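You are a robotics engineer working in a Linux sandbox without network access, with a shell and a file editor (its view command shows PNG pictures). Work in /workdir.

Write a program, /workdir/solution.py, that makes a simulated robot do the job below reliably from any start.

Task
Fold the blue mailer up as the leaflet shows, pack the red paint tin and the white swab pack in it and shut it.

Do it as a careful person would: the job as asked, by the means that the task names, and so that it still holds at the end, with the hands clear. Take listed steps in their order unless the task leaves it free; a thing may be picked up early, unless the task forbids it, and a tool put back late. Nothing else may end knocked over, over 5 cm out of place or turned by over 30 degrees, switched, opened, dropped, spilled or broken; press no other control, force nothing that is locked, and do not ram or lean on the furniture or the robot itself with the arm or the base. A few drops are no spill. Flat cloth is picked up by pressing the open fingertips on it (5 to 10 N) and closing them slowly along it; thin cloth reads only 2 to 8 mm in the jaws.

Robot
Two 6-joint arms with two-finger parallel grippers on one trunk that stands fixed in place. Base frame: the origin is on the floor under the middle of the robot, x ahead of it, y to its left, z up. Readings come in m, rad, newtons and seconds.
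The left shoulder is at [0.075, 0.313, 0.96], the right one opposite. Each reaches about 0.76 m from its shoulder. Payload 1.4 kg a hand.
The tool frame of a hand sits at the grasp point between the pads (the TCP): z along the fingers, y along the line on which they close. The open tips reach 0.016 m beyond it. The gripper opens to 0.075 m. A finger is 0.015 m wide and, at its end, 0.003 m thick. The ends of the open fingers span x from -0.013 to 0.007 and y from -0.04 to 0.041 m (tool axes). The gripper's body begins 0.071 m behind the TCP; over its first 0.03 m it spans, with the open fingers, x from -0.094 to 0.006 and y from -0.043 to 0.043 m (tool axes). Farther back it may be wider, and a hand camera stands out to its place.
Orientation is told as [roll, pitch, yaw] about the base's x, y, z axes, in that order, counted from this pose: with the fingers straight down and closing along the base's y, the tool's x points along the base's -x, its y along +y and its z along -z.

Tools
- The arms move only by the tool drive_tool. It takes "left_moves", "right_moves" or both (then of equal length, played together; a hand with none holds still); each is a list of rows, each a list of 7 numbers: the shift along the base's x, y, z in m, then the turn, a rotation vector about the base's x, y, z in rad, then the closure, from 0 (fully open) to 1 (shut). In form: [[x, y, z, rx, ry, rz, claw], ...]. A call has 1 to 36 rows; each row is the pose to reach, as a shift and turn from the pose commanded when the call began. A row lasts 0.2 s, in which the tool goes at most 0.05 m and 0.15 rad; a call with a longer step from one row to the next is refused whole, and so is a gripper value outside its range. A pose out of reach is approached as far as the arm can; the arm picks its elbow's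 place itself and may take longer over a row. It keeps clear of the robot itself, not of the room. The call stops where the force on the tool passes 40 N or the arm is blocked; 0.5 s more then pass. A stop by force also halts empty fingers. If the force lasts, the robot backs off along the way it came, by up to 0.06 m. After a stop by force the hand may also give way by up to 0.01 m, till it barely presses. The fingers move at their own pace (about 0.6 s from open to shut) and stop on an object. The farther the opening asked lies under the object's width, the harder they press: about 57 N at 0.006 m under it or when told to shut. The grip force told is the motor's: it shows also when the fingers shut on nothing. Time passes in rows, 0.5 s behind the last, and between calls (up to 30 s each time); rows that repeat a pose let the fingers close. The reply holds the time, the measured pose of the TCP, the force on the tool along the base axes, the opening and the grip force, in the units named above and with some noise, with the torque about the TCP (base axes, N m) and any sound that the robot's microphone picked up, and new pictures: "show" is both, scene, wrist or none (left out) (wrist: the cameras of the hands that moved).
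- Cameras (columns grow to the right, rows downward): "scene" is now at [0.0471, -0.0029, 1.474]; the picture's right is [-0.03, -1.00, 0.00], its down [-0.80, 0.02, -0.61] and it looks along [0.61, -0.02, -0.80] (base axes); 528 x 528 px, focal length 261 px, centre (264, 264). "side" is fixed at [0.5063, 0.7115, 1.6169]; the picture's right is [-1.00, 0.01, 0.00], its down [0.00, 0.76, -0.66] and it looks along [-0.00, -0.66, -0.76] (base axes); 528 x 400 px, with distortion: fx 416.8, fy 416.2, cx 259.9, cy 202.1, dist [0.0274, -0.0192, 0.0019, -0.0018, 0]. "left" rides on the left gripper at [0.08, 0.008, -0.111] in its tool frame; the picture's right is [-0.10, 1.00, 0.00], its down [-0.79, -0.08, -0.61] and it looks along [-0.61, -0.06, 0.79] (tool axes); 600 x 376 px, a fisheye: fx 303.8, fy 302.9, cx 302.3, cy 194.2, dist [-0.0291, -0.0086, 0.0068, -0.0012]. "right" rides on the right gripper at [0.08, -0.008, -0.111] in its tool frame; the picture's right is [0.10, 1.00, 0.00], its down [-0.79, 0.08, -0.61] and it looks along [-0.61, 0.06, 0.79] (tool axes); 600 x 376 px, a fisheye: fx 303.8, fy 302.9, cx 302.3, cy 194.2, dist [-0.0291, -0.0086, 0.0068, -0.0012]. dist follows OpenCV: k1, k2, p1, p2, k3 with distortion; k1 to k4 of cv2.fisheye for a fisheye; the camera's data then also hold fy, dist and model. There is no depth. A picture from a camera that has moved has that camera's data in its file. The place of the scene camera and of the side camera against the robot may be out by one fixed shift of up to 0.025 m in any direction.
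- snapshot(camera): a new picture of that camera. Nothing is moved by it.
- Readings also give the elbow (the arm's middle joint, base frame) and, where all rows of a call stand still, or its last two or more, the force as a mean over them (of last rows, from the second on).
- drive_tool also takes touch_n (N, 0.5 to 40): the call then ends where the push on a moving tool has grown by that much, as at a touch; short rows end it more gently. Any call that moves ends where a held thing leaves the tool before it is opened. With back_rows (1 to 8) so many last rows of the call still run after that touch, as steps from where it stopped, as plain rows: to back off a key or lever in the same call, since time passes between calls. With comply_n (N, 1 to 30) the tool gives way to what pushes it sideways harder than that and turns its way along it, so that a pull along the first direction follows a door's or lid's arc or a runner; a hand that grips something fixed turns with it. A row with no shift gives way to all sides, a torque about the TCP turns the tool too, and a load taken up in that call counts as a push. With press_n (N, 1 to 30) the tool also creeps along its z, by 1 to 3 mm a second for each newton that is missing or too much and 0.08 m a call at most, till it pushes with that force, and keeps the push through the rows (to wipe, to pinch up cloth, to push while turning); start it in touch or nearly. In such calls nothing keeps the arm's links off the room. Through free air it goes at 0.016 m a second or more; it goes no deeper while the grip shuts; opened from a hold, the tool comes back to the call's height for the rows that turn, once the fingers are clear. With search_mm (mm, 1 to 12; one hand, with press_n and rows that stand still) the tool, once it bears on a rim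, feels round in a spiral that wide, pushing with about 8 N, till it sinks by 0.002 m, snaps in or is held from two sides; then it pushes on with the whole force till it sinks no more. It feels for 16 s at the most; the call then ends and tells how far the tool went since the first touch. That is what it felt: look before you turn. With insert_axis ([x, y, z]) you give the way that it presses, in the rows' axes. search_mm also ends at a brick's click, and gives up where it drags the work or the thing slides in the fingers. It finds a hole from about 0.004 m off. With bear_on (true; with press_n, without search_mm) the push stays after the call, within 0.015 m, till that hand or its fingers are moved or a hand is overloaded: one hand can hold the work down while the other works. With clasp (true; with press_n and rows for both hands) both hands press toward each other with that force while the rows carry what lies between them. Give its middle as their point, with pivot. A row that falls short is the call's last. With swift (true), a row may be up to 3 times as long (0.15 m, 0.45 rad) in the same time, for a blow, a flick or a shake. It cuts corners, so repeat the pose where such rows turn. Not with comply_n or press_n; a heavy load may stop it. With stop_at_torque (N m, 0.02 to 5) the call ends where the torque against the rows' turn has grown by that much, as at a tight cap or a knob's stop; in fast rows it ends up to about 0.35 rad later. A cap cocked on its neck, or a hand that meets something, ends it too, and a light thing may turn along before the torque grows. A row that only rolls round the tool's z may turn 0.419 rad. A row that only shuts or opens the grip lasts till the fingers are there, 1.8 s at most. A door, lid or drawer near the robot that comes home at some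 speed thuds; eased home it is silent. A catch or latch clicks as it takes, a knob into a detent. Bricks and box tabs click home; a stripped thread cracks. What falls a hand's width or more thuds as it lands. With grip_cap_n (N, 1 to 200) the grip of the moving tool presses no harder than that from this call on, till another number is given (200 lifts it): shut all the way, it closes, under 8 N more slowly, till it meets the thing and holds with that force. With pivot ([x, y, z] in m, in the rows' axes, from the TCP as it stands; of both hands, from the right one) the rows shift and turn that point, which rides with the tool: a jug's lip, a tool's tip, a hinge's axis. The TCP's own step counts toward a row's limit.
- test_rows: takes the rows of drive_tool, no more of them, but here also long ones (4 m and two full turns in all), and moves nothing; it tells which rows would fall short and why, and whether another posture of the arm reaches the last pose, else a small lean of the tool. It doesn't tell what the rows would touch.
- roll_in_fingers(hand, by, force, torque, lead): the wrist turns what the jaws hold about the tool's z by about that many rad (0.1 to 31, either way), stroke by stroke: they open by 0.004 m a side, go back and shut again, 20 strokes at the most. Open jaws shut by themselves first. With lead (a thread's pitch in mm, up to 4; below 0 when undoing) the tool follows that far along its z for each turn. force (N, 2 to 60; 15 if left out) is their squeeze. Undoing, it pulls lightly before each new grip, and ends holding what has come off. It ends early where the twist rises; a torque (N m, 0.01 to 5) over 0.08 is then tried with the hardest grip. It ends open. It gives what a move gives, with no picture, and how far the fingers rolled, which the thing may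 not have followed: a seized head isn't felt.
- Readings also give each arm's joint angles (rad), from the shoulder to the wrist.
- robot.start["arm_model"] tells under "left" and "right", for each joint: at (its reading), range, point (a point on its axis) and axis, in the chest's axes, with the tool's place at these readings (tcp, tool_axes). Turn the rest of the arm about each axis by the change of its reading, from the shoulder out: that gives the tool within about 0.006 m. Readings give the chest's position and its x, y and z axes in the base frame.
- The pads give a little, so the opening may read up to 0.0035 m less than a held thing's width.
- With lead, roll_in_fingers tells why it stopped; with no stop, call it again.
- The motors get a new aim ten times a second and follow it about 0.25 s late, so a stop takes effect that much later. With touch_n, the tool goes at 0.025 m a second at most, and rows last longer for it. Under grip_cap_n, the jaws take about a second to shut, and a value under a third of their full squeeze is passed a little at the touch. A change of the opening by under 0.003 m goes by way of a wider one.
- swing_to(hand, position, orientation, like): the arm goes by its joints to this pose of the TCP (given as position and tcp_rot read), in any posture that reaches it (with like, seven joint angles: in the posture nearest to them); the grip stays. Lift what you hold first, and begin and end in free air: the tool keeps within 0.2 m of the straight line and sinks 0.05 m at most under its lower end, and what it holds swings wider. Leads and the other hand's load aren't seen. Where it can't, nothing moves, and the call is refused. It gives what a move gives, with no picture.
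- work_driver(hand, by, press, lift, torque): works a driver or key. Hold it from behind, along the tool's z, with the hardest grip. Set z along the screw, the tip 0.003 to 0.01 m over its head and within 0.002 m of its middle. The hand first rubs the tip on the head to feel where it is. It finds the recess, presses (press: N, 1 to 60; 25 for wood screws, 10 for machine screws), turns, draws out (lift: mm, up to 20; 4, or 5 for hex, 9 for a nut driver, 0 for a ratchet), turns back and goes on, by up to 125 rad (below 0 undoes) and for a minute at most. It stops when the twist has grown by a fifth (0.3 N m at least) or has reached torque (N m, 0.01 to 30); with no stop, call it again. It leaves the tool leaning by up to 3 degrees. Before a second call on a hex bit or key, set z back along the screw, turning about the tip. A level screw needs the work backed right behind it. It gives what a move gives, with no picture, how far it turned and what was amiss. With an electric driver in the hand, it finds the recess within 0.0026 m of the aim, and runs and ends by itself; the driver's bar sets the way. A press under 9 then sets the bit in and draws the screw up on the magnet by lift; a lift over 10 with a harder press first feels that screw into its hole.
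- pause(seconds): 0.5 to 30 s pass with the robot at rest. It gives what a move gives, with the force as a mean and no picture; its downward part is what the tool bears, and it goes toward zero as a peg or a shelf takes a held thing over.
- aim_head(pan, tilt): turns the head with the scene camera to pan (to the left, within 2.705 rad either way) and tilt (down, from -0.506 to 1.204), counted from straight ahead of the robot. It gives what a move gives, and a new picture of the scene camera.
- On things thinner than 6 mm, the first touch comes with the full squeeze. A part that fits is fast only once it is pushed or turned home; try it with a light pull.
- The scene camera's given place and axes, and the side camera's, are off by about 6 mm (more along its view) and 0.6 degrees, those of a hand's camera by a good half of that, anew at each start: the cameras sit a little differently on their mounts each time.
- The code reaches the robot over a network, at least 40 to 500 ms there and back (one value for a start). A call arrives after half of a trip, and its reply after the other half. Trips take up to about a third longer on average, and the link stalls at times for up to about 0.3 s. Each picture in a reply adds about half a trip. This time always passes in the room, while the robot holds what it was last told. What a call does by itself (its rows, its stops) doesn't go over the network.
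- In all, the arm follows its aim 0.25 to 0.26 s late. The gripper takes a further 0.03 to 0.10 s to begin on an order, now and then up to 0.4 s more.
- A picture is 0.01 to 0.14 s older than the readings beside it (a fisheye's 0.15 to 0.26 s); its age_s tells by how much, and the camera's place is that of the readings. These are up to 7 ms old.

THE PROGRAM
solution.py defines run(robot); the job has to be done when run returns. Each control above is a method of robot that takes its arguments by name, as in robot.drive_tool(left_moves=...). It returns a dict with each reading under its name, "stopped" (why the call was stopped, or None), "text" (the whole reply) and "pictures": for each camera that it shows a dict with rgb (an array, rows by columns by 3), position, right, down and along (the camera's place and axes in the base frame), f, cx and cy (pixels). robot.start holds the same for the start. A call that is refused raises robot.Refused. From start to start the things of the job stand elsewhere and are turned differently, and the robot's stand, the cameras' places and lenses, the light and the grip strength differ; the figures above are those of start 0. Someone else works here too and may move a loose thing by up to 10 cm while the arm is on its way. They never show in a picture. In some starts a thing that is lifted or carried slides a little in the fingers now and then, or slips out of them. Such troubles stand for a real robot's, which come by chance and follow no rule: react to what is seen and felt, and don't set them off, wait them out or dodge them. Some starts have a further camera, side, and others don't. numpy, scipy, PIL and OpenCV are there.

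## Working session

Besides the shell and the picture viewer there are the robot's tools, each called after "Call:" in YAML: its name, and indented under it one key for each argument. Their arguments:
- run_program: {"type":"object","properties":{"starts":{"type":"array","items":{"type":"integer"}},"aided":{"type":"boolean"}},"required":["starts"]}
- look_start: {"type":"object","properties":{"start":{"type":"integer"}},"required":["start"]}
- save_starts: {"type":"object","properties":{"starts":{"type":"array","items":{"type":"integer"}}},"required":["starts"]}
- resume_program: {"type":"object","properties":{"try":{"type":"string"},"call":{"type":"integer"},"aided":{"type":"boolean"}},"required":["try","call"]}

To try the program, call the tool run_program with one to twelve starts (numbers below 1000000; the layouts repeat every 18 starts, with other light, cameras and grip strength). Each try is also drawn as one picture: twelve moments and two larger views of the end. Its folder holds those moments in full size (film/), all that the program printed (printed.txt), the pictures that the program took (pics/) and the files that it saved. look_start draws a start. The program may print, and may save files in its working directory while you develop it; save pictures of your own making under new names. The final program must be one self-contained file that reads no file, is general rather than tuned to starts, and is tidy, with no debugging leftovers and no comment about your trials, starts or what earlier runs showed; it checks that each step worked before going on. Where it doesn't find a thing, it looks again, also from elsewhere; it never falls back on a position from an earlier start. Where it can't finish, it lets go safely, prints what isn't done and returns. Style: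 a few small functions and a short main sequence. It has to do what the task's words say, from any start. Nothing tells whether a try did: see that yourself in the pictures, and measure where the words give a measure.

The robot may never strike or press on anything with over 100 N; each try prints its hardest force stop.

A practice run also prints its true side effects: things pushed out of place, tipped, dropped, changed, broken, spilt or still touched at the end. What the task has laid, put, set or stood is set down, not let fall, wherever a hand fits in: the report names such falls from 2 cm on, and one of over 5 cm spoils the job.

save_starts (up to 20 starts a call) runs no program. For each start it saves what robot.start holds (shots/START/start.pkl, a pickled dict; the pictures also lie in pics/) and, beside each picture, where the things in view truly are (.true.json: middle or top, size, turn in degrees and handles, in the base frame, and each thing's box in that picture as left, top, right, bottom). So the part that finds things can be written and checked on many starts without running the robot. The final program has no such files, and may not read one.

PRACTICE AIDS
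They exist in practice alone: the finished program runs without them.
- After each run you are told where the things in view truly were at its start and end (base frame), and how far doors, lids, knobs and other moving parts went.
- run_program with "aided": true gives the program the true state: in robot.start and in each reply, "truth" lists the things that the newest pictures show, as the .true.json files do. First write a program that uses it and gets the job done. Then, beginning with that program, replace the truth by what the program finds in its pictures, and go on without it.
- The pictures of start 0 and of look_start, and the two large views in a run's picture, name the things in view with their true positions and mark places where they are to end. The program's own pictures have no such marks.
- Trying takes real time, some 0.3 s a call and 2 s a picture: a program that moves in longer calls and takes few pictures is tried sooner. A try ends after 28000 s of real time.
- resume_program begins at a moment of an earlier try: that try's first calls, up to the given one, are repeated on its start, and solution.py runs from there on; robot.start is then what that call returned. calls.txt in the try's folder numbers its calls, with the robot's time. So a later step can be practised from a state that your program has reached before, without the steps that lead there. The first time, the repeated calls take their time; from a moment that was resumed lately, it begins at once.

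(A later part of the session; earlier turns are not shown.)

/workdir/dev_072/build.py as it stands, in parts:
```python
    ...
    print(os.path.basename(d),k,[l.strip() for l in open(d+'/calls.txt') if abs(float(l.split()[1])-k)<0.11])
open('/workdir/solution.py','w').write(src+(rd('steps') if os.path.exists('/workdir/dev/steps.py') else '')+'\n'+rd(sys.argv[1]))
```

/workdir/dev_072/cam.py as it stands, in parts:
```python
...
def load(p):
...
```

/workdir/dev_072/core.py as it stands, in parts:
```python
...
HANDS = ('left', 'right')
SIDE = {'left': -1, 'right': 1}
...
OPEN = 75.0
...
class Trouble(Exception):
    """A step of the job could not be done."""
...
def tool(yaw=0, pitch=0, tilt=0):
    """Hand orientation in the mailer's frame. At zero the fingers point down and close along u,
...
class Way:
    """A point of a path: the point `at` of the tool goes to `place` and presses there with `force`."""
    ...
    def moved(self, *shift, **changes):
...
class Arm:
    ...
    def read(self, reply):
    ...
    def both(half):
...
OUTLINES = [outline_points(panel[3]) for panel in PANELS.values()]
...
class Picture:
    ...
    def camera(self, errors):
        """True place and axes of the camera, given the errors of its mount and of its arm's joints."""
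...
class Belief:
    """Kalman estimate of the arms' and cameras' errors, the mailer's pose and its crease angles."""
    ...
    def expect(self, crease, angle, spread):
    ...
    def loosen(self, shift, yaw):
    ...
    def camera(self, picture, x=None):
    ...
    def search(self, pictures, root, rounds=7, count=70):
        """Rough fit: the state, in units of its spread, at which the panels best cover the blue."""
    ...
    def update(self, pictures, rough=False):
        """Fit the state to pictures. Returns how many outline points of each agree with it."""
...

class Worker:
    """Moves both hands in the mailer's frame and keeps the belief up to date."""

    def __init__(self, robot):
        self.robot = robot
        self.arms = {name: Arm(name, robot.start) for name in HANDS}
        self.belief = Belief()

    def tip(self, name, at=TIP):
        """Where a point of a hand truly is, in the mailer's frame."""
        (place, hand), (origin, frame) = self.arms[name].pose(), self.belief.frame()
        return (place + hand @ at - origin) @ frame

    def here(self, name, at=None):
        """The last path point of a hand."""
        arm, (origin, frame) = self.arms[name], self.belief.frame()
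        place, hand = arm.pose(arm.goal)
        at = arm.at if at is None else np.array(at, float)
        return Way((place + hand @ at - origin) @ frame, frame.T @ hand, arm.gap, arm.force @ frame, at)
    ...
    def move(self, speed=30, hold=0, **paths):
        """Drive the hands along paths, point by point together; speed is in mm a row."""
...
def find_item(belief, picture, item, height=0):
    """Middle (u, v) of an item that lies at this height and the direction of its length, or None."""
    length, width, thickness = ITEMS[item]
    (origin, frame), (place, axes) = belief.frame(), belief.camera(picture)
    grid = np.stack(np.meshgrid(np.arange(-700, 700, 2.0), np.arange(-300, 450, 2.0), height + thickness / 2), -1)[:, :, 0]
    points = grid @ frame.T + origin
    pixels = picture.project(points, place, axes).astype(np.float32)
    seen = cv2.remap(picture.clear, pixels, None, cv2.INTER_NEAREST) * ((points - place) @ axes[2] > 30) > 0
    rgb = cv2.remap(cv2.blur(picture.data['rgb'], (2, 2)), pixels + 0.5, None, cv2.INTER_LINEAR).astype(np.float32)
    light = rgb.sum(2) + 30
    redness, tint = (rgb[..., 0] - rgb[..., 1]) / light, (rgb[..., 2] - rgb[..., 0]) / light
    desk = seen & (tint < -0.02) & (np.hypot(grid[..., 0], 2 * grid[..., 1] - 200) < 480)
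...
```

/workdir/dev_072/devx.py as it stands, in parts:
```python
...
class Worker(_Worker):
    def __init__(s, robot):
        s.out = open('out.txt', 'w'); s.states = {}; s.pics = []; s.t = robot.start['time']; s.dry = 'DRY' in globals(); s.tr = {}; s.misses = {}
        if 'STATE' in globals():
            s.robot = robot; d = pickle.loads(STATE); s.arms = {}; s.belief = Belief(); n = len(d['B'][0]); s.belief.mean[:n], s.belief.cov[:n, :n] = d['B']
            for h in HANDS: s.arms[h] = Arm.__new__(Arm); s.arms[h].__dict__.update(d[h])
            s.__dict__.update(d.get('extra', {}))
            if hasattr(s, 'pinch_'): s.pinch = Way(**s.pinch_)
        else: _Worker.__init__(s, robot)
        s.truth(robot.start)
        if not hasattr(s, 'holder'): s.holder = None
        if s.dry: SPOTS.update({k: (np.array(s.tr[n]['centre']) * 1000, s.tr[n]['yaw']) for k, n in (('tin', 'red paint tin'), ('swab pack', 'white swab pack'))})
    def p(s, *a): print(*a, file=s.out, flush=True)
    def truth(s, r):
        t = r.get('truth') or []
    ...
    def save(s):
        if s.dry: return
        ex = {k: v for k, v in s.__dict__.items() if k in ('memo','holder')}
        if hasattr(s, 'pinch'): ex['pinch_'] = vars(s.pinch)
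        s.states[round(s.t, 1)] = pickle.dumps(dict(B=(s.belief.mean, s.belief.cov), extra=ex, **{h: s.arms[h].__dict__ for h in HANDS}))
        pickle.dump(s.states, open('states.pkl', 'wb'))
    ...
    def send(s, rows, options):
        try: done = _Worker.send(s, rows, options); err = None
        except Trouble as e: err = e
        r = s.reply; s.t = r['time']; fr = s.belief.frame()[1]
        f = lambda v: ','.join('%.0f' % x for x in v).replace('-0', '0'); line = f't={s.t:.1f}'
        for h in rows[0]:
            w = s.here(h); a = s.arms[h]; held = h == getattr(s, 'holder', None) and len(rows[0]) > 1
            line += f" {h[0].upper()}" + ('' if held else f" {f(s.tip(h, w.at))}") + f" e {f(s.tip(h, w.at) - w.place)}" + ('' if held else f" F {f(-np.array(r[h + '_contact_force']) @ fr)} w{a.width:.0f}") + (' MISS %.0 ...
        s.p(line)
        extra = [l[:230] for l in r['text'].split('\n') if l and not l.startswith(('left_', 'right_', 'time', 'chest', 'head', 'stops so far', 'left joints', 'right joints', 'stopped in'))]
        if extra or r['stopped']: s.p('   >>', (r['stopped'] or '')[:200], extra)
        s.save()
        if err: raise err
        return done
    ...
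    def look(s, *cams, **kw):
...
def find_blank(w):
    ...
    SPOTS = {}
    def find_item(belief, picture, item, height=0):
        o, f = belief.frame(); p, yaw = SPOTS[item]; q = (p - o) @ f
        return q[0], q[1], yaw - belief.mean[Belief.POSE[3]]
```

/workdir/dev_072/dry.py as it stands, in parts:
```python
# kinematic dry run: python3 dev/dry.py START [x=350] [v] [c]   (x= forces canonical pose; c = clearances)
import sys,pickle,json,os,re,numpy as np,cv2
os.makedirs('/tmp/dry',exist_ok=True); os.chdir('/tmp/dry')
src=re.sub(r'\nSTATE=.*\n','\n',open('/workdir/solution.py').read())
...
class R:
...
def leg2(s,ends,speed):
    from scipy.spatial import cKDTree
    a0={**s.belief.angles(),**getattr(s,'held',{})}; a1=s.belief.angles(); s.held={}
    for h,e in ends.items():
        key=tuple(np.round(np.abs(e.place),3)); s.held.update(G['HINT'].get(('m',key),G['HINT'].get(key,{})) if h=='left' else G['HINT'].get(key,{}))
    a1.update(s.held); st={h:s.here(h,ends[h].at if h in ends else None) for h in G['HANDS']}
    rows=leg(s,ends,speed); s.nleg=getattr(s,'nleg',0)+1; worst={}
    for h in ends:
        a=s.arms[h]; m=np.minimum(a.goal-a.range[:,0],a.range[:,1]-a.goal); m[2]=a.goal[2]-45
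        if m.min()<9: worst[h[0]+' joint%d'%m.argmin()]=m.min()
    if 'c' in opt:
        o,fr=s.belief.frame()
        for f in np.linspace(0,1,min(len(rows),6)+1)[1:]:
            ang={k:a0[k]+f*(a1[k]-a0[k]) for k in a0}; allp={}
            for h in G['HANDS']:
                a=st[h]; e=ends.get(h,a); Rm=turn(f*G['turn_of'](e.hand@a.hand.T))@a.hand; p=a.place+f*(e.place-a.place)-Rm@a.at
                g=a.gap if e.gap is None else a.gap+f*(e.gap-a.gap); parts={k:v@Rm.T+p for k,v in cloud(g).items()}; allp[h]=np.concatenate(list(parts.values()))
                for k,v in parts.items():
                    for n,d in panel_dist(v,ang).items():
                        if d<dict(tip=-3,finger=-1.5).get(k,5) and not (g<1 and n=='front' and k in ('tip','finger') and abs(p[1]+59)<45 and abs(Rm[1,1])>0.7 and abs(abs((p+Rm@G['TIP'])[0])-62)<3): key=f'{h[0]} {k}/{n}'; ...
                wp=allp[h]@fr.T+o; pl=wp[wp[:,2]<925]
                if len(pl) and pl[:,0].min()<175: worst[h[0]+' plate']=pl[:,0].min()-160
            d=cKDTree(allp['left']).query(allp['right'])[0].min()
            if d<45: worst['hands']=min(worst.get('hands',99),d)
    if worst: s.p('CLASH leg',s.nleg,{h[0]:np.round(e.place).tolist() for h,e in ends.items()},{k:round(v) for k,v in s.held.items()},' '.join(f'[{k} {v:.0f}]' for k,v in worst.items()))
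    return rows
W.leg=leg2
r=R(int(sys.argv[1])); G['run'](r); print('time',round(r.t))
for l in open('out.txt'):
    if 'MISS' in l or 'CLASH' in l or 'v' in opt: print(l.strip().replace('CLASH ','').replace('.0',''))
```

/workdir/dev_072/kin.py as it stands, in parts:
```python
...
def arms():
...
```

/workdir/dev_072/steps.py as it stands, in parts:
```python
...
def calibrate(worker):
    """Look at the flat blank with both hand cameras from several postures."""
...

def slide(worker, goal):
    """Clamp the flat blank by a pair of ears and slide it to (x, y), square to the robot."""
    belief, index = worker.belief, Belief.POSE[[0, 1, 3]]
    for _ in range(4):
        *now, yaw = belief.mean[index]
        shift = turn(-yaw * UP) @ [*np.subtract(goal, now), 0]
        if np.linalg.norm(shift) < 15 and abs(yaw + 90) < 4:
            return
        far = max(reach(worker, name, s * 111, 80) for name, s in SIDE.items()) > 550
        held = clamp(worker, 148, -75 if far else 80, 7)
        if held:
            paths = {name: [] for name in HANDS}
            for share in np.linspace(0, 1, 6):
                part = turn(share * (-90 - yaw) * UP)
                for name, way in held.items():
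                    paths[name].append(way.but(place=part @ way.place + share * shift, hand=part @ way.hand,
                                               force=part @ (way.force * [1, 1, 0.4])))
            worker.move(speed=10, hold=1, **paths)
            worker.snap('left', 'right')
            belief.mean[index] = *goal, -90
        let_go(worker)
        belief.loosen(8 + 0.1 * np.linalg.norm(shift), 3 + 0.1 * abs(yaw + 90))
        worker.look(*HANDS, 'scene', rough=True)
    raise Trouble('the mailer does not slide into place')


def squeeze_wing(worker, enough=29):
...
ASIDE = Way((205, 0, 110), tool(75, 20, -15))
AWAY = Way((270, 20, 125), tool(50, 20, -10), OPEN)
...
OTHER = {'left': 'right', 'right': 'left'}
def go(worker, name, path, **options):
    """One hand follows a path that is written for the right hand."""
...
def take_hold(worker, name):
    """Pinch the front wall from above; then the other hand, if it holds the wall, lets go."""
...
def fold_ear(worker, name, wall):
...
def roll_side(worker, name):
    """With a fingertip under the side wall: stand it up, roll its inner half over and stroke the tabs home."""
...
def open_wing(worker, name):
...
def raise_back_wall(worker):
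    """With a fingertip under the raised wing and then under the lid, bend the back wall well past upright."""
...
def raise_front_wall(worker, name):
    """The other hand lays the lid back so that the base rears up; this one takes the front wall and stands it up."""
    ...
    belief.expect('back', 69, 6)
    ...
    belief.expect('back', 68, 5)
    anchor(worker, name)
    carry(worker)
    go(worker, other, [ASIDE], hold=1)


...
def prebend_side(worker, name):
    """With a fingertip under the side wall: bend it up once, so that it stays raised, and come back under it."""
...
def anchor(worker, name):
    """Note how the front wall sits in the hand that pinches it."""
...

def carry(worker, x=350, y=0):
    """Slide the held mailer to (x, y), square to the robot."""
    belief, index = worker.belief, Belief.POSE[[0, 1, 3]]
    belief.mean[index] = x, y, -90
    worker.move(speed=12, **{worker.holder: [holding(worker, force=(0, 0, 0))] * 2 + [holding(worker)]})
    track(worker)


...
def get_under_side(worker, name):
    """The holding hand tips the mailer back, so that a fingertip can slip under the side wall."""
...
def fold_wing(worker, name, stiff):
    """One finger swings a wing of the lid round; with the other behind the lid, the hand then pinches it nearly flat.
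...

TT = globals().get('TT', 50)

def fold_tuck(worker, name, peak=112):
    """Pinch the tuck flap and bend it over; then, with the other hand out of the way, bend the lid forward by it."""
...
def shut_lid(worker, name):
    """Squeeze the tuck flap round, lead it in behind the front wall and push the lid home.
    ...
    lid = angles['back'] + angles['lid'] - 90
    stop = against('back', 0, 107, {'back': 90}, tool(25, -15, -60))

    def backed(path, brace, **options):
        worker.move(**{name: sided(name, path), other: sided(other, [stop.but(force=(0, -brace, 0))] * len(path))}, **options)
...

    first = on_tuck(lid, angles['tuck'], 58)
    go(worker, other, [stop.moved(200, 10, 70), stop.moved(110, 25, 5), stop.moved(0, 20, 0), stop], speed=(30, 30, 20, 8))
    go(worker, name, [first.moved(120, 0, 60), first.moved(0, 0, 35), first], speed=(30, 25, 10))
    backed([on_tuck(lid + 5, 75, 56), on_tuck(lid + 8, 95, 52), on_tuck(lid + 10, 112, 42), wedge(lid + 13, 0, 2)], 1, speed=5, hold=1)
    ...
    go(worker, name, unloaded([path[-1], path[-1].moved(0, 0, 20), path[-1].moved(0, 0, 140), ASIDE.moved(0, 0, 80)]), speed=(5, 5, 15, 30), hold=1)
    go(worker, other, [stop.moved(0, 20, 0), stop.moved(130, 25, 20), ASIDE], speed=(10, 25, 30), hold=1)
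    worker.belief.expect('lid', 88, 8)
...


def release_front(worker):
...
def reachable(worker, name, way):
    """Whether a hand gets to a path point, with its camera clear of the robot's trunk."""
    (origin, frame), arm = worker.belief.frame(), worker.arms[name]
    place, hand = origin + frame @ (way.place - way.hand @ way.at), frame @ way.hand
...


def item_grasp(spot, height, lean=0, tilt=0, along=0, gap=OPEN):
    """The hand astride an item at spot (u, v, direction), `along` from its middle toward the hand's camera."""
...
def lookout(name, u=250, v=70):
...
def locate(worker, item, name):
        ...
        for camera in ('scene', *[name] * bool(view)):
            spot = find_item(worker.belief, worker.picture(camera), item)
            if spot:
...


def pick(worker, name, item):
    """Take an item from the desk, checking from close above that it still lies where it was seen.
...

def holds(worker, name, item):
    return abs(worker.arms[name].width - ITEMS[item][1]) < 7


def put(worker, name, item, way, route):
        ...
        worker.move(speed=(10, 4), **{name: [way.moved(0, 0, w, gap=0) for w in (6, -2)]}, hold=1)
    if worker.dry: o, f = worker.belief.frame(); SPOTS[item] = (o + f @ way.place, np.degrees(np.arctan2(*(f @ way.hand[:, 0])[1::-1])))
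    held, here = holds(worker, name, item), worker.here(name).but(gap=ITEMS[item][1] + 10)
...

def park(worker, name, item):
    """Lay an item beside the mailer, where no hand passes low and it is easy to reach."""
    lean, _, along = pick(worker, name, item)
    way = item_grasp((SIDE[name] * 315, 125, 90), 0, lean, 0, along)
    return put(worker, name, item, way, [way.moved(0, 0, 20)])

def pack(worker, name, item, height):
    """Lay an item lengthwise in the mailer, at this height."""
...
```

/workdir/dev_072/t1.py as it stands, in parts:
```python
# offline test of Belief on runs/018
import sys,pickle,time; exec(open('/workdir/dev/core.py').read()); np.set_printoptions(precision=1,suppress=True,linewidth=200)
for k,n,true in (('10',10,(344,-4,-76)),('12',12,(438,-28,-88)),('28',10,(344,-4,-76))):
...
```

```bash
cd /workdir; python3 - <<'E'
import re
s=open('dev/core.py').read()
a=s.index("class Worker:"); head,w=s[:a],s[a:]
w=w.replace("self.belief.frame()","self.frame()")
w=w.replace('''        self.belief = Belief()
''','''        self.belief = Belief()
        self.reply, self.pictures = robot.start, []
        self.place, self.placed = (350, 0), False
        self.holder = self.pinch = None

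    def frame(self):
        """Origin and axes in which paths are given: the mailer's or, until it lies there, those of its work place."""
        x = self.belief.mean.copy()
        if not self.placed:
            x[Belief.POSE[[0, 1, 3]]] = *self.place, -90
        return self.belief.frame(x)
''')
w=w.replace("def find_item(belief, picture, item, height=0):","def find_item(worker, picture, item, height=0):").replace("(origin, frame), (place, axes) = belief.frame(), belief.camera(picture)","(origin, frame), (place, axes) = worker.frame(), worker.belief.camera(picture)")
open('dev/core.py','w').write(head+w)
s=open('dev/devx.py').read()
s=s.replace("fr = s.belief.frame()[1]","fr = s.frame()[1]").replace("def find_item(belief, picture, item, height=0):\n        o, f = belief.frame(); p, yaw = SPOTS[item]; q = (p - o) @ f\n        return q[0], q[1], yaw - belief.mean[Belief.POSE[3]]","def find_item(worker, picture, item, height=0):\n        o, f = worker.frame(); p, yaw = SPOTS[item]; q = (p - o) @ f\n        return q[0], q[1], yaw - np.degrees(np.arctan2(f[1, 0], f[0, 0]))")
s=s.replace("if k in ('memo','holder')}","if k in ('memo','holder','place','placed')}").replace("if hasattr(s, 'pinch'): ex","if getattr(s, 'pinch', None): ex").replace("s.__dict__.update(d.get('extra', {}))","s.place, s.placed, s.reply = (380, 0), True, robot.start; s.__dict__.update(d.get('extra', {}))")
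s=s.replace("        if s.dry: SPOTS.update","        if s.dry:\n          for t in DRY_TRUTH: s.tr.setdefault(t['name'], t)\n          SPOTS.update")
open('dev/devx.py','w').write(s)
s=open('dev/dry.py').read()
s=s.replace("r=R(int(sys.argv[1]));","import glob\nG['DRY_TRUTH']=[t for f in glob.glob(f'/workdir/shots/{sys.argv[1]}/pics/*.true.json') for d in [json.load(open(f))] for t in (d['things'] if isinstance(d,dict) else d)]\nr=R(int(sys.argv[1]));").replace("if 'c' in opt:","if 'c' in opt and s.placed:").replace("os.makedirs('/tmp/dry',exist_ok=True); os.chdir('/tmp/dry')","D='/tmp/dry'+sys.argv[1]; os.makedirs(D,exist_ok=True); os.chdir(D)")
s=s.replace("if 'MISS' in l or 'CLASH' in l or 'v' in opt:","if l.startswith('==') and 'q' not in opt or re.search(r'MISS ([5-9]|\\d\\d)',l) or 'CLASH' in l and 'c' in opt or 'v' in opt:")
open('dev/dry.py','w').write(s)
s=open('dev/steps.py').read()
s=s.replace("find_item(worker.belief,","find_item(worker,").replace("(origin, frame), arm = worker.belief.frame(), worker.arms[name]","(origin, frame), arm = worker.frame(), worker.arms[name]").replace("if worker.dry: o, f = worker.belief.frame()","if worker.dry: o, f = worker.frame()")
s=s.replace('''def carry(worker, x=350, y=0):
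    """Slide the held mailer to (x, y), square to the robot."""
    belief, index = worker.belief, Belief.POSE[[0, 1, 3]]
    belief.mean[index] = x, y, -90
''','''def carry(worker):
    """Slide the held mailer to its work place, square to the robot."""
    worker.belief.mean[Belief.POSE[[0, 1, 3]]] = *worker.place, -90
''')
s=s.replace("def slide(worker, goal):",'def slide(worker):').replace("slide it to (x, y), square to the robot.\"\"\"\n    belief, index = worker.belief, Belief.POSE[[0, 1, 3]]","slide it to its work place, square to the robot.\"\"\"\n    belief, goal, index = worker.belief, worker.place, Belief.POSE[[0, 1, 3]]\n    worker.placed = True")
s=s.replace("    anchor(worker, name)\n    carry(worker)\n    go(worker, other","    anchor(worker, name)\n    worker.place = max(350, worker.place[0]), worker.place[1]\n    carry(worker)\n    go(worker, other")
s=s.replace('''    lean, _, along = pick(worker, name, item)
    way = item_grasp((SIDE[name] * 315, 125, 90), 0, lean, 0, along)
''','''    (origin, frame), (middle, axes) = worker.frame(), worker.belief.frame()
    blank = (np.concatenate([outline[0] for outline in OUTLINES]) @ axes.T + middle - origin) @ frame
    out = max([315, *(SIDE[name] * blank[np.abs(blank[:, 1] - 125) < 80, 0] + 58)])
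    lean, _, along = pick(worker, name, item)
    way = item_grasp((SIDE[name] * out, 125, 90), 0, lean, 0, along)
''')
s=s.replace("-TT)","-50)").replace("\nTT = globals().get('TT', 50)\n","")
s=s.replace("def holds(worker, name, item):\n","def holds(worker, name, item):\n    if worker.dry: return True\n")
open('dev/steps.py','w').write(s)
open('dev/main.py','w').write('''
# ---------------------------------------------------------------- main sequence

PACKING = (('left', 'tin', 3), ('right', 'swab pack', 22))


def review(worker, *cameras, shift=3, yaw=2, rough=False):
    worker.belief.loosen(shift, yaw)
    worker.look(*cameras, 'scene', rough=rough)


def change_hands(worker, name):
    """This hand takes the mailer by its front wall and brings it to the work place."""
    take_hold(worker, name)
    review(worker, OTHER[name])
    anchor(worker, name)
    carry(worker)


def lay_out(worker):
    if not find_blank(worker):
        raise Trouble('the mailer is not to be seen')
    x, y = worker.belief.mean[Belief.POSE[:2]]
    worker.place = np.clip(350, x - 70, x), np.clip(y, -115, 0)
    worker.move(**both([Way((200, 10, 215), tool(20, 10, 0), OPEN)]))
    calibrate(worker)
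    for name, item, _ in PACKING:
        park(worker, name, item)
        worker.move(**{name: lookout(name, 190, 80)}, hold=1)
    review(worker, *HANDS)
    slide(worker)


def raise_walls(worker):
    squeeze_wing(worker)
    review(worker, 'right', shift=5, yaw=3, rough=True)
    raise_back_wall(worker)
    review(worker, *HANDS, rough=True)
    raise_front_wall(worker, 'left')
    review(worker, 'right', shift=0, yaw=0, rough=True)


def fold_ears(worker):
    for name in ('right', 'left'):
        if worker.holder == name:
            change_hands(worker, OTHER[name])
        for wall in ('back', 'front'):
            fold_ear(worker, name, wall)
        worker.belief.expect('back', 68, 6)
        review(worker, name, shift=4, rough=True)
        anchor(worker, worker.holder)
        carry(worker)


def roll_sides(worker):
    for name in HANDS:
        if name == 'right':
            change_hands(worker, 'left')
            open_wing(worker, name)
            worker.belief.expect('right wing', 10, 8)
        get_under_side(worker, name)
        if name == 'left':
            prebend_side(worker, name)
        if not roll_side(worker, name) and not worker.dry:
            raise Trouble(f'the {name} side wall is not locked')
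        for crease, angle in (('outer', 90), ('top', 80), ('inner', 99)):
            worker.belief.expect(f'{name} {crease}', angle, 2)
        review(worker, name, yaw=1)
    worker.belief.expect('back', 86, 2)


def pack_items(worker):
    x, y = worker.place
    worker.place = max(380, x), min(0, y + 50)
    carry(worker)
    release_front(worker)
    review(worker, *HANDS, yaw=1)
    worker.move(**both([AWAY]))
    for name, item, height in PACKING:
        pack(worker, name, item, height)
    review(worker, *HANDS, yaw=1)


def fold_flaps(worker):
    for name in ('right', 'left'):
        change_hands(worker, OTHER[name])
        fold_wing(worker, name, stiff=name == 'left')
        review(worker, name, shift=0, yaw=0)
    fold_tuck(worker, 'left')
    review(worker, 'left', shift=5, rough=True)


def shut(worker):
    shut_lid(worker, 'right')
    review(worker, *HANDS, shift=5, rough=True)


def run(robot):
    worker = Worker(robot)
    try:
        for stage in (lay_out, raise_walls, fold_ears, roll_sides, pack_items, fold_flaps, shut)[FIRST:LAST]:
            worker.p('==', stage.__name__)
            stage(worker)
    except Trouble as trouble:
        worker.p('TROUBLE', trouble)
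        print('Not done:', trouble)
''')
s=open('dev/devx.py').read()
s+="\nFIRST, LAST = int(globals().get('FIRST', 0)), int(globals().get('LAST', 9))\n"
open('dev/devx.py','w').write(s)
E
python3 dev/build.py main; (for i in 15 5 14; do echo "## $i"; python3 dev/dry.py $i 2>&1 | cut -c1-120; grep TROUBLE /tmp/dry$i/out.txt; done) | head -120
```

```text
## 15
time 517
== lay_out
== raise_walls
== fold_ears
== roll_sides
== pack_items
== fold_flaps
== shut
t=485.6 L 0,67,49 e 0,0,0 F 0,0,0 w3 MISS 5
t=516.8 L -205,0,110 e 0,0,0 F 0,0,0 w3 MISS 8
## 5
time 509
== lay_out
== raise_walls
== fold_ears
== roll_sides
== pack_items
== fold_flaps
== shut
## 14
time 511
== lay_out
== raise_walls
== fold_ears
== roll_sides
== pack_items
== fold_flaps
== shut
t=479 L 0,67,49 e 0,0,0 F 0,0,0 w3 MISS 12
t=510.6 L -205,0,110 e 0,0,0 F 0,0,0 w3 MISS 19
```

```bash
cd /workdir; python3 - <<'E'
s=open('dev/steps.py').read()
s=s.replace("[stop.moved(200, 10, 70), stop.moved(110, 25, 5), stop.moved(0, 20, 0), stop]","[*behind, stop]").replace("[stop.moved(0, 20, 0), stop.moved(130, 25, 20), ASIDE]","[*behind[::-1], ASIDE]").replace("speed=(30, 30, 20, 8))\n    go(worker, name, [first.moved(120","speed=(30, 25, 20, 8))\n    go(worker, name, [first.moved(120")
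s=s.replace("tool(25, -15, -60))\n","tool(25, -15, -60))\n    behind = [stop.moved(150, 20, 25, hand=tool(35, 10, -50)), stop.moved(70, 22, 5, hand=tool(25, -5, -60)), stop.moved(0, 15, 0)]\n")
open('dev/steps.py','w').write(s)
E
python3 dev/build.py main; time (seq 0 17 | xargs -P2 -I{} sh -c 'python3 dev/dry.py {} q > /tmp/d{}.txt 2>&1; grep TROUBLE /tmp/dry{}/out.txt >> /tmp/d{}.txt'); for i in $(seq 0 17); do echo "## $i" $(head -1 /tmp/d$i.txt); tail -n +2 /tmp/d$i.txt | cut -c1-110 | head -6; done
```

```text
## 0 time 508
## 1 time 504
## 2 time 510
## 3 time 507
## 4 time 503
## 5 time 508
## 6 time 503
## 7 time 509
## 8 time 505
## 9 time 505
## 10 time 502
## 11 time 505
## 12 time 507
## 13 time 507
## 14 time 508
## 15 time 515
## 16 time 508
## 17 time 507
real	1m7.622s
user	2m11.863s
sys	0m1.382s
```

Call:
run_program:
  starts: [8,14]
  aided: true

```text
start 8: the program ran to its end; ended at 294 s after 149 calls; force stops 0; side effects: kit box front is still touched; picture: runs/073_start8/film.png
truly, at the start (base frame, m): blue mailer middle [0.309, 0.053, 0.741], turned -67.0 degrees; red paint tin middle [0.378, 0.376, 0.749], turned 141.0 degrees; blue mailer inside top [0.313, 0.054, 0.743], turned -67.0 degrees; white swab pack middle [0.307, -0.279, 0.75], turned 136.0 degrees; blue mailer right front ear middle [0.274, -0.094, 0.741], turned to -0.0 degrees (shut 90.0, open 0.0); blue mailer front wall middle [0.225, 0.017, 0.741], turned to 0.0 degrees (shut 90.0, open 0.0); blue mailer right outer wall middle [0.361, -0.068, 0.741], turned to -0.0 degrees (shut 90.0, open 0.0); blue mailer right wall top middle [0.375, -0.1, 0.741], turned to 0.0 degrees (shut 90.0, open 0.0); blue mailer right inner wall middle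 [0.389, -0.133, 0.741], turned to 0.0 degrees (shut 90.0, open 0.0); blue mailer right back ear middle [0.44, -0.023, 0.741], turned to 0.0 degrees (shut 90.0, open 0.0); blue mailer back wall middle [0.393, 0.089, 0.741], turned to -0.0 degrees (shut 90.0, open 0.0); blue mailer left back ear middle [0.344, 0.2, 0.741], turned to 0.0 degrees (shut 90.0, open 0.0); blue mailer left front ear middle [0.178, 0.128, 0.741], turned to -0.0 degrees (shut 90.0, open 0.0); blue mailer left wall top middle [0.243, 0.206, 0.741], turned to 0.0 degrees (shut 90.0, open 0.0); blue mailer left inner wall middle [0.229, 0.238, 0.741], turned to 0.0 degrees (shut 90.0, open 0.0); blue mailer left outer wall middle [0.257, 0.173, 0.741], turned to -0.0 degrees (shut 90.0, open 0.0)
truly, at the end (base frame, m): blue mailer middle [0.371, -0.002, 0.745], turned -92.0 degrees; red paint tin middle [0.435, 0.327, 0.749], turned 180.0 degrees; blue mailer inside top [0.375, -0.002, 0.747], turned -92.0 degrees; white swab pack middle [0.435, -0.318, 0.75], turned 180.0 degrees; blue mailer right front ear middle [0.333, -0.1, 0.774], turned to 82.2 degrees (shut 90.0, open 0.0); blue mailer front wall middle [0.311, -0.001, 0.777], turned to 87.2 degrees (shut 90.0, open 0.0); blue mailer left wall top middle [0.377, 0.135, 0.805], turned to 27.1 degrees (shut 90.0, open 0.0); blue mailer left inner wall middle [0.376, 0.11, 0.827], turned to 63.7 degrees (shut 90.0, open 0.0); blue mailer right outer wall middle [0.366, -0.133, 0.742], turned to 2.4 degrees (shut 90.0, open 0.0); blue mailer right back ear middle [0.416, -0.104, 0.781], turned to 82.6 degrees (shut 90.0, open 0.0); blue mailer right wall top middle [0.364, -0.169, 0.742], turned to 0.0 degrees (shut 90.0, open 0.0);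 blue mailer left outer wall middle [0.376, 0.116, 0.776], turned to 51.2 degrees (shut 90.0, open 0.0); blue mailer left front ear middle [0.341, 0.095, 0.782], turned to 84.6 degrees (shut 90.0, open 0.0); blue mailer left back ear middle [0.424, 0.091, 0.789], turned to 85.7 degrees (shut 90.0, open 0.0); blue mailer left lid wing middle [0.488, 0.1, 0.861], turned to 1.4 degrees (shut 90.0, open 0.0); blue mailer right inner wall middle [0.363, -0.204, 0.742], turned to 0.0 degrees (shut 90.0, open 0.0)
truly, parts that move: blue mailer right front ear turns from 90 (shut) to 0 (open) degrees: -0 at the start, -0 to 160.7 on the way, 82.2 at the end; blue mailer front wall turns from 90 (shut) to 0 (open) degrees: 0 at the start, 0 to 87.2 on the way, 87.2 at the end; blue mailer right outer wall turns from 90 (shut) to 0 (open) degrees: -0 at the start, -0 to 2.4 on the way, 2.4 at the end; blue mailer right wall top turns from 90 (shut) to 0 (open) degrees: 0 at the start, 0 to 0.1 on the way, 0 at the end; blue mailer right inner wall turns from 90 (shut) to 0 (open) degrees: 0 at the start, 0 to 0 on the way, 0 at the end; blue mailer right back ear turns from 90 (shut) to 0 (open) degrees: 0 at the start, -2.6 to 160.7 on the way, 82.6 at the end; blue mailer back wall turns from 90 (shut) to 0 (open) degrees: -0 at the start, -0 to 137.6 on the way, 65.2 at the end; blue mailer left back ear turns from 90 (shut) to 0 (open) degrees: 0 at the start, -3.5 to 164 on the way, 85.7 at the end
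Not done: the left side wall is not locked

start 14: the program ran to its end; ended at 336 s after 145 calls; force stops 0; side effects: none; picture: runs/073_start14/film.png
truly, at the start (base frame, m): blue mailer middle [0.465, -0.042, 0.741], turned -116.0 degrees; red paint tin middle [0.669, 0.195, 0.749], turned 139.0 degrees; blue mailer inside top [0.469, -0.044, 0.743], turned -116.0 degrees; white swab pack middle [0.633, -0.44, 0.75], turned -149.0 degrees; blue mailer right inner wall middle [0.377, -0.224, 0.741], turned to 0.0 degrees (shut 90.0, open 0.0); blue mailer right wall top middle [0.392, -0.192, 0.741], turned to 0.0 degrees (shut 90.0, open 0.0); blue mailer right outer wall middle [0.408, -0.16, 0.741], turned to -0.0 degrees (shut 90.0, open 0.0); blue mailer left front ear middle [0.437, 0.106, 0.741], turned to -0.0 degrees (shut 90.0, open 0.0)
truly, at the end (base frame, m): blue mailer middle [0.354, -0.102, 0.742], turned -92.0 degrees; red paint tin middle [0.513, 0.278, 0.749], turned 179.0 degrees; blue mailer inside top [0.358, -0.102, 0.743], turned -92.0 degrees; white swab pack middle [0.503, -0.356, 0.75], turned 179.0 degrees; blue mailer left front ear middle [0.267, 0.021, 0.741], turned to 0.9 degrees (shut 90.0, open 0.0); blue mailer right front ear middle [0.26, -0.221, 0.741], turned to 0.9 degrees (shut 90.0, open 0.0); blue mailer left outer wall middle [0.357, 0.029, 0.742], turned to 0.0 degrees (shut 90.0, open 0.0); blue mailer left wall top middle [0.358, 0.065, 0.742], turned to 0.1 degrees (shut 90.0, open 0.0); blue mailer front wall middle [0.263, -0.1, 0.74], turned to -0.8 degrees (shut 90.0, open 0.0); blue mailer left inner wall middle [0.359, 0.1, 0.742], turned to 0.0 degrees (shut 90.0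, open 0.0); blue mailer right outer wall middle [0.35, -0.233, 0.742], turned to 0.0 degrees (shut 90.0, open 0.0); blue mailer right wall top middle [0.349, -0.269, 0.742], turned to 0.0 degrees (shut 90.0, open 0.0); blue mailer left back ear middle [0.447, 0.016, 0.743], turned to 0.9 degrees (shut 90.0, open 0.0); blue mailer right inner wall middle [0.348, -0.304, 0.742], turned to 0.0 degrees (shut 90.0, open 0.0); blue mailer back wall middle [0.445, -0.105, 0.742], turned to -0.8 degrees (shut 90.0, open 0.0); blue mailer right back ear middle [0.441, -0.226, 0.742], turned to 0.3 degrees (shut 90.0, open 0.0)
truly, parts that move: blue mailer right inner wall turns from 90 (shut) to 0 (open) degrees: 0 at the start, 0 to 0.1 on the way, 0 at the end; blue mailer right wall top turns from 90 (shut) to 0 (open) degrees: 0 at the start, 0 to 0 on the way, 0 at the end; blue mailer right outer wall turns from 90 (shut) to 0 (open) degrees: -0 at the start, -0 to -0 on the way, 0 at the end; blue mailer left front ear turns from 90 (shut) to 0 (open) degrees: -0 at the start, -0.5 to 1 on the way, 0.9 at the end; blue mailer right back ear turns from 90 (shut) to 0 (open) degrees: 0 at the start, 0 to 0.3 on the way, 0.3 at the end; blue mailer right front ear turns from 90 (shut) to 0 (open) degrees: -0 at the start, -0.3 to 1.2 on the way, 0.9 at the end; blue mailer left wall top turns from 90 (shut) to 0 (open) degrees: 0 at the start, 0 to 0.2 on the way, 0.1 at the end; blue mailer left outer wall turns from 90 (shut) to 0 (open) degrees: -0 at the start, -0 to 0.7 on the way, 0 at the end
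Not done: a hand was stopped
```

```bash
cd /workdir; for d in $(ls -d runs/* | tail -2); do echo "#### $d"; grep -v '^t=' $d/out.txt | cut -c1-200 | head -70; done
```

```text
#### runs/073_start14
== lay_out
FIND True [ 452.5  -40.7  741.8 -116.1] [0.465, -0.042, 0.741] -116.0
LOOK ('left', 'right') [236, 177] [ 461.6  -40.5  740.7 -116.1] true [0.465, -0.042, 0.741] -116.0 
LOOK ('left', 'right') [220, 184] [ 461.1  -46.2  740.9 -116. ] true [0.465, -0.042, 0.741] -116.0 
LOOK ('left', 'right') [137, 150] [ 460.7  -46.3  742.2 -116. ] true [0.465, -0.042, 0.741] -116.0 
LOOK ('left', 'right') [115, 128] [ 459.1  -45.7  740.  -116. ] true [0.465, -0.042, 0.741] -116.0 
ITEM tin [-231.1  288.8   49.5] [-227.9  282.3   49.2] [40, 0, 0]
ITEM swab pack [401.4 252.4 121. ] [392.4 256.4 121. ] [31, 0, 0]
LOOK ('left', 'right', 'scene') [197, 187, 227] [ 460.   -45.3  742.4 -116. ] true [0.465, -0.042, 0.741] -116.0 
SPAN -3.3994100150295026
SNAP [0.391, -0.045] -95.0 
LOOK ('left', 'right', 'scene') [216, 139, 176] [383.6 -47.4 743.2 -94.7] true [0.389, -0.044, 0.742] -95.0 
SPAN -4.179635890879922
SNAP [0.386, -0.038] -93.0 
LOOK ('left', 'right', 'scene') [150, 172, 244] [379.9 -41.  742.8 -92.1] true [0.385, -0.038, 0.742] -92.0 
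== raise_walls
SPAN -9.714592400192203
NOW 15.229039840733723
SNAP [0.381, -0.04] -93.0 rw=16
NOW 51.62557109817432
SNAP [0.352, -0.1] -98.0 rw=69
LOOK ('right', 'scene') [11, 27] [361.7 -37.5 742.9 -97.6] true [0.352, -0.102, 0.742] -99.0 rw=24/63.4
SNAP [0.362, -0.098] -92.0 rw=60
SNAP [0.362, -0.098] -92.0 
LOOK ('left', 'right', 'scene') [29, 41, 39] [360.8 -34.8 743.6 -94.5] true [0.362, -0.099, 0.742] -92.0 back=77/0.0 rw=23/?
LOOK ('left', 'scene') [73, 37] [355.7 -54.4 743.5 -92.1] true [0.362, -0.098, 0.742] -92.0 back=79/-0.0 rw=18/60.2 base=60/0
TRACK [367.4 -19.3 743.5 -89.5]
LOOK ('right', 'scene') [17, 17] [368.9 -19.2 743.3 -90.6] true [0.362, -0.098, 0.742] -92.0 front=90/-0.2 back=80/-0.0 rw=19/?
== fold_ears
SNAP [0.362, -0.098] -92.0 
SNAP [0.362, -0.098] -92.0 
LOOK ('right', 'scene') [18, 17] [367.6 -23.5 743.4 -96.1] true [0.362, -0.098, 0.741] -92.0 front=92/-0.2 back=79/0.0 rfe=90/0.9 rbe=90/0.3 rw=18/?
TRACK [379.3 -37.  743.4 -89.9]
LOOK ('left', 'scene') [5, 21] [372.  -35.6 743.2 -89.2] true [0.362, -0.098, 0.742] -92.0 front=92/-0.2 back=79/-0.4 rfe=90/0.9 rbe=90/0.3 rw=18/?
TRACK [360.1 -60.9 743.2 -90.7]
SNAP [0.362, -0.098] -92.0 
SNAP [0.362, -0.098] -92.0 
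LOOK ('left', 'scene') [13, 57] [360.3 -53.2 742.7 -92.2] true [0.362, -0.098, 0.742] -92.0 front=92/-0.2 back=78/-0.4 lfe=90/0.9 lbe=89/1.0 rfe=90/0.9 rbe=90/0.3 rw=18/?
TRACK [366.2 -54.2 742.7 -90. ]
== roll_sides
TRACK [348.5 -67.9 742.7 -90.5]
SNAP [0.354, -0.102] -92.0 
TRACK [328.7 -83.7 742.7 -91.2]
SNAP [0.354, -0.102] -92.0 
TRACK [310.6 -90.5 742.7 -90.9]
TRACK [ 289.2 -109.6  742.7  -91.8]
   >>  ["right hand out of reach, approached as far as the arm can: row 7 (row 7: the arm would meet the robot's body; short by 0.005 m and 0.0 rad)"]
TROUBLE a hand was stopped
#### runs/073_start8
== lay_out
FIND True [307.5  54.1 733.8 -66.4] [0.309, 0.053, 0.741] -67.0
LOOK ('left', 'right') [158, 219] [306.2  48.9 735.3 -66.3] true [0.309, 0.053, 0.741] -67.0 
LOOK ('left', 'right') [156, 204] [303.9  56.2 736.5 -66.5] true [0.309, 0.053, 0.741] -67.0 
LOOK ('left', 'right') [113, 102] [302.3  55.6 738.1 -66.4] true [0.309, 0.053, 0.741] -67.0 
LOOK ('left', 'right') [118, 98] [300.6  55.2 737.2 -66.5] true [0.309, 0.053, 0.741] -67.0 
ITEM tin [-374.5   63.2   51.6] [-372.1   66.2   51. ] [22, 0, 0]
ITEM swab pack [274.  -6.  45.] [279.3  -3.4  46.1] [12, 0, 0]
LOOK ('left', 'right', 'scene') [140, 126, 201] [301.8  54.8 739.1 -66.4] true [0.309, 0.053, 0.741] -67.0 
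SPAN -2.057298268896716
SNAP [0.312, -0.001] -88.0 
LOOK ('left', 'right', 'scene') [172, 153, 232] [303.6   0.8 738.  -88.6] true [0.312, -0.001, 0.742] -89.0 
== raise_walls
SPAN -5.5793220820212355
NOW 15.753958238177677
SNAP [0.309, -0.001] -89.0 rw=16
NOW 31.866695420709913
SNAP [0.309, -0.002] -89.0 rw=32
LOOK ('right', 'scene') [102, 230] [299.5  -4.  737.8 -89.8] true [0.307, -0.006, 0.742] -90.0 rw=6/10.4
SNAP [0.31, -0.002] -87.0 back=98 lid=4 rw=25
SNAP [0.31, -0.002] -87.0 back=138 lbe=-4 lfe=1 lid=7 rbe=-3
LOOK ('left', 'right', 'scene') [139, 138, 182] [302.   -0.8 737.9 -87.1] true [0.309, -0.002, 0.742] -87.0 back=64/? rw=6/25.5
LOOK ('left', 'scene') [160, 204] [304.8   0.9 738.4 -87.1] true [0.339, -0.001, 0.791] -87.0 back=57/? rw=6/25.2 base=57/57
TRACK [349.3  -0.4 738.4 -90.5]
LOOK ('right', 'scene') [102, 190] [349.8  -0.9 738.4 -90.8] true [0.358, -0.004, 0.741] -91.0 front=85/84.9 back=64/55.5 rw=8/?
== fold_ears
SNAP [0.358, -0.004] -91.0 back=52 front=85 lid=0 rbe=161
SNAP [0.361, -0.003] -90.0 lbe=0 rbe=83 rfe=161
LOOK ('right', 'scene') [159, 198] [352.7  -0.2 738.5 -89.7] true [0.361, -0.003, 0.741] -90.0 front=85/84.9 back=61/52.2 rfe=87/82.4 rbe=82/82.9 rw=9/?
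TRACK [351.4   0.2 738.5 -90. ]
LOOK ('left', 'scene') [102, 212] [354.6  -1.1 738.2 -90.4] true [0.36, -0.003, 0.742] -91.0 front=86/87.0 back=60/52.7 rfe=87/82.4 rbe=83/82.8 rw=9/?
TRACK [354.9  -0.8 738.2 -90.3]
SNAP [0.358, -0.003] -91.0 back=50 front=87 lbe=164 rfe=82
SNAP [0.36, -0.004] -92.0 lbe=86 lfe=155
LOOK ('left', 'scene') [138, 250] [352.9  -1.1 738.2 -91.3] true [0.36, -0.004, 0.741] -92.0 front=86/87.0 back=50/50.5 lfe=87/79.4 lbe=87/85.6 rfe=86/82.3 rbe=83/82.8 rw=9/?
TRACK [351.9  -1.2 738.2 -90.3]
== roll_sides
TRACK [360.8  -3.5 738.2 -91.5]
SNAP [0.37, -0.008] -93.0 lbe=88 lfe=81 li=1 lo=36 lt=1 lw=7
TRACK [362.9  -5.4 738.2 -92.5]
SNAP [0.37, -0.007] -93.0 lfe=89 li=4 lo=85 lt=4 lw=2
TRACK [363.9  -5.5 738.2 -92.8]
TRACK [365.   -6.1 738.2 -93. ]
SNAP [0.37, -0.007] -93.0 back=64 lbe=89 li=90 lo=88 lt=32
SNAP [0.371, -0.008] -93.0 li=110 lo=90 lt=19
SNAP [0.371, -0.008] -93.0 lbe=92 li=105
SNAP [0.371, -0.008] -93.0 lbe=89 li=109
SNAP [0.371, -0.008] -93.0 lbe=91 li=106
SNAP [0.371, -0.008] -93.0 lbe=89 li=109 lt=18
SNAP [0.371, -0.008] -93.0 lbe=91 li=107
TROUBLE the left side wall is not locked
```

```bash
cd /workdir; stat -c '%y %n' solution.py runs/073_start8/out.txt runs/073_start8/film.png runs/073_start14/film.png runs/073_start8/pics/000_scene.png 2>/dev/null| cut -c12-19,36-; for s in 14 8; do grep -A14 '== raise_walls' runs/073_start$s/out.txt | cut -c1-130; done; grep -B3 -A3 NOW runs/03[1-5]*/out.txt | grep -v SNAP | cut -c1-150 | tail -22; sed -n '/== roll_sides/,$p' runs/073_start8/out.txt | head -24 | cut -c1-120
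```

```text
19:54:24 solution.py
20:23:18 runs/073_start8/out.txt
00:00:00 runs/073_start8/film.png
00:00:00 runs/073_start14/film.png
00:00:00 runs/073_start8/pics/000_scene.png
== raise_walls
t=117.5 R 149,198,2 e -1,1,2 F 0,-3,-4 w46 L -149,197,2 e 1,0,2 F 0,2,-5 w46
t=119.7 R 145,196,2 e 1,-1,2 F -14,1,-3 w47 L -130,193,2 e 15,-4,2 F 13,3,-3 w47
SPAN -9.714592400192203
t=121.3 R 143,195,17 e 0,-2,3 F -14,1,1 w47 L -130,193,1 e 14,-4,1 F 13,3,-2 w47
NOW 15.229039840733723
SNAP [0.381, -0.04] -93.0 rw=16
t=123.6 R 97,200,45 e -41,3,18 F -4,1,1 w46 L -121,190,2 e 24,-7,2 F 9,1,0 w46
NOW 51.62557109817432
SNAP [0.352, -0.1] -98.0 rw=69
t=126.4 R 122,200,103 e -5,0,-2 F 0,1,1 w46 L -150,186,56 e 1,-3,-5 F 2,3,2 w46
LOOK ('right', 'scene') [11, 27] [361.7 -37.5 742.9 -97.6] true [0.352, -0.102, 0.742] -99.0 rw=24/63.4
t=136.5 R 152,195,9 e 2,5,6 F 0,3,-3 w0 L -22,-14,4 e 3,-4,0 F 1,3,-28 w0
t=140.3 R 74,206,24 e 2,16,20 F -6,3,-5 w0
t=145.0 R 55,38,106 e -3,-11,-2 F 0,-1,0 w0
== raise_walls
t=76.9 R 151,197,1 e 1,0,1 F 1,-2,-4 w46 L -150,198,0 e 0,1,0 F 1,1,-4 w46
t=78.7 R 142,196,1 e -2,-1,1 F -13,-1,-3 w47 L -137,193,0 e 7,-4,0 F 13,2,-3 w47
SPAN -5.5793220820212355
t=80.1 R 140,194,16 e -3,-3,4 F -13,1,1 w47 L -137,192,0 e 7,-4,0 F 13,2,-4 w47
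NOW 15.753958238177677
SNAP [0.309, -0.001] -89.0 rw=16
t=81.6 R 134,195,30 e -4,-2,3 F -12,1,-3 w47 L -137,192,-1 e 7,-4,-1 F 12,3,-2 w47
NOW 31.866695420709913
SNAP [0.309, -0.002] -89.0 rw=32
t=83.8 R 165,195,87 e 0,0,-3 F 1,-3,2 w46 L -165,190,58 e 2,-2,-1 F 0,0,1 w46
LOOK ('right', 'scene') [102, 230] [299.5  -4.  737.8 -89.8] true [0.307, -0.006, 0.742] -90.0 rw=6/10.4
t=92.8 R 150,191,3 e 0,1,0 F 0,2,-1 w0 L -24,-14,4 e 0,-4,0 F 0,1,-27 w0
t=96.2 R 76,194,4 e 4,4,0 F -5,2,-2 w0
t=100.7 R 54,54,111 e -4,6,3 F -1,0,0 w0
runs/033_start10/out.txt-t=39.9 r at [142.8 194.5   2.1] err [-1.  -2.9  1.9] F [-14.4   4.4  -2.9] w47.1 
runs/033_start10/out.txt-SPAN -7.946812787266367
runs/033_start10/out.txt:NOW [0. 0.]
runs/033_start10/out.txt-t=41.9 l at [-136.2  183.6   13.7] err [  6.1 -13.    0.9] F [11.5 -0.7  1.2] w46.9 
runs/033_start10/out.txt-t=41.9 r at [135.2 189.8  20.5] err [-6.6 -7.7  3.8] F [-11.3  -3.5  -1.8] w47.0 
runs/033_start10/out.txt:NOW [15.8 19.5]
runs/033_start10/out.txt-t=44.9 l at [-117.1  185.2   40.9] err [ 19.3 -11.4  14.1] F [ 5.1 -0.1 -0.8] w46.3 
runs/033_start10/out.txt-t=44.9 r at [ 88.3 190.9  58. ] err [-46.1  -6.5  25. ] F [-4.1  3.8 -2.2] w46.1 
runs/033_start10/out.txt:NOW [50. 90.]
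runs/033_start10/out.txt-t=47.8 l at [-149.1  185.    98.3] err [-1.9 -0.1 -2.6] F [-0.5  0.1  1.9] w46.0 
runs/033_start10/out.txt-t=47.8 r at [114.3 189.8 117.3] err [-3.9 -1.3 -0.9] F [-0.3  0.5  1.5] w46.0 
runs/033_start10/out.txt-LOOK ('left', 'right') [103, 94] [292.2  -6.2 740.2 -90.7] true [0.284, -0.005, 0.742] -91.0 lw=19/19.7 rw=44/45.5
--
runs/034_start10/out.txt-SPAN -8.022404962059682
runs/034_start10/out.txt-t=41.8 r at [136.9 194.8  20.2] err [-5.6 -2.8  6.2] F [-12.1   5.4  -0.7] w46.9 
runs/034_start10/out.txt-t=41.8 l at [-136.1  184.5   -1.7] err [  8.  -12.2  -1.6] F [12.7  2.6 -1.7] w47.0 
runs/034_start10/out.txt:NOW 19.069195146157533
runs/034_start10/out.txt-t=44.4 r at [124.3 196.1  42.4] err [-11.6  -1.2  11.6] F [-11.3   2.8  -5.8] w46.8 
runs/034_start10/out.txt-t=44.4 l at [-136.3  184.1   -2.1] err [  7.8 -12.6  -2. ] F [10.3  2.1 -2. ] w46.9 
runs/034_start10/out.txt:NOW 47.02842152037494
runs/034_start10/out.txt-t=47.1 l at [-165.9  182.2   54.5] err [ 0.5 -1.8 -3.3] F [0.2 0.8 1.7] w46.0 
runs/034_start10/out.txt-t=47.1 r at [152.8 195.5 100.8] err [-1.4 -0.8 -1.8] F [ 0.4 -0.9  1.5] w46.0 
== roll_sides
t=235.8 L -258,-52,47 e -1,0,-1 F -2,2,-1 w0
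t=238.2 R e 0,2,0 L -213,-43,8 e -1,-1,0 F 1,1,0 w0
t=241.0 R e 1,7,0 L -208,-31,32 e 2,-1,5 F 0,1,-1 w0
TRACK [360.8  -3.5 738.2 -91.5]
t=244.7 R e 0,2,0 L -105,-21,110 e 2,-1,1 F 0,-1,2 w0
t=249.0 R e 1,2,0 L -241,-1,118 e 1,-1,-2 F 0,0,3 w0
t=254.0 L -116,64,107 e -6,2,-6 F 3,-6,0 w0
SNAP [0.37, -0.008] -93.0 lbe=88 lfe=81 li=1 lo=36 lt=1 lw=7
t=256.9 L -220,155,104 e 0,-1,0 F -3,6,-1 w0
t=260.6 L -212,-44,10 e 0,-2,0 F 2,-1,2 w0
t=264.3 R e 1,1,-1 L -106,-15,117 e 2,-5,2 F 0,-2,1 w66
TRACK [362.9  -5.4 738.2 -92.5]
SNAP [0.37, -0.007] -93.0 lfe=89 li=4 lo=85 lt=4 lw=2
t=267.8 R e 0,1,0 L -57,-8,92 e 9,-8,-1 F 1,2,-2 w66
TRACK [363.9  -5.5 738.2 -92.8]
t=269.7 R e 0,1,-1 L -63,-7,63 e 4,-7,-3 F -2,3,-4 w66
TRACK [365.   -6.1 738.2 -93. ]
t=271.3 R e 1,0,-1 L -60,-6,53 e 2,-1,7 F 1,4,-7 w44
SNAP [0.37, -0.007] -93.0 back=64 lbe=89 li=90 lo=88 lt=32
t=273.1 R e 0,0,-1 L -76,-4,49 e 7,1,22 F 1,3,-17 w33
t=274.5 R e 0,0,-1 L -85,-4,50 e 10,1,21 F 1,2,-13 w33
SNAP [0.371, -0.008] -93.0 li=110 lo=90 lt=19
t=276.7 R e 0,0,-1 L -84,-5,46 e 11,0,32 F 4,8,-32 w35
```

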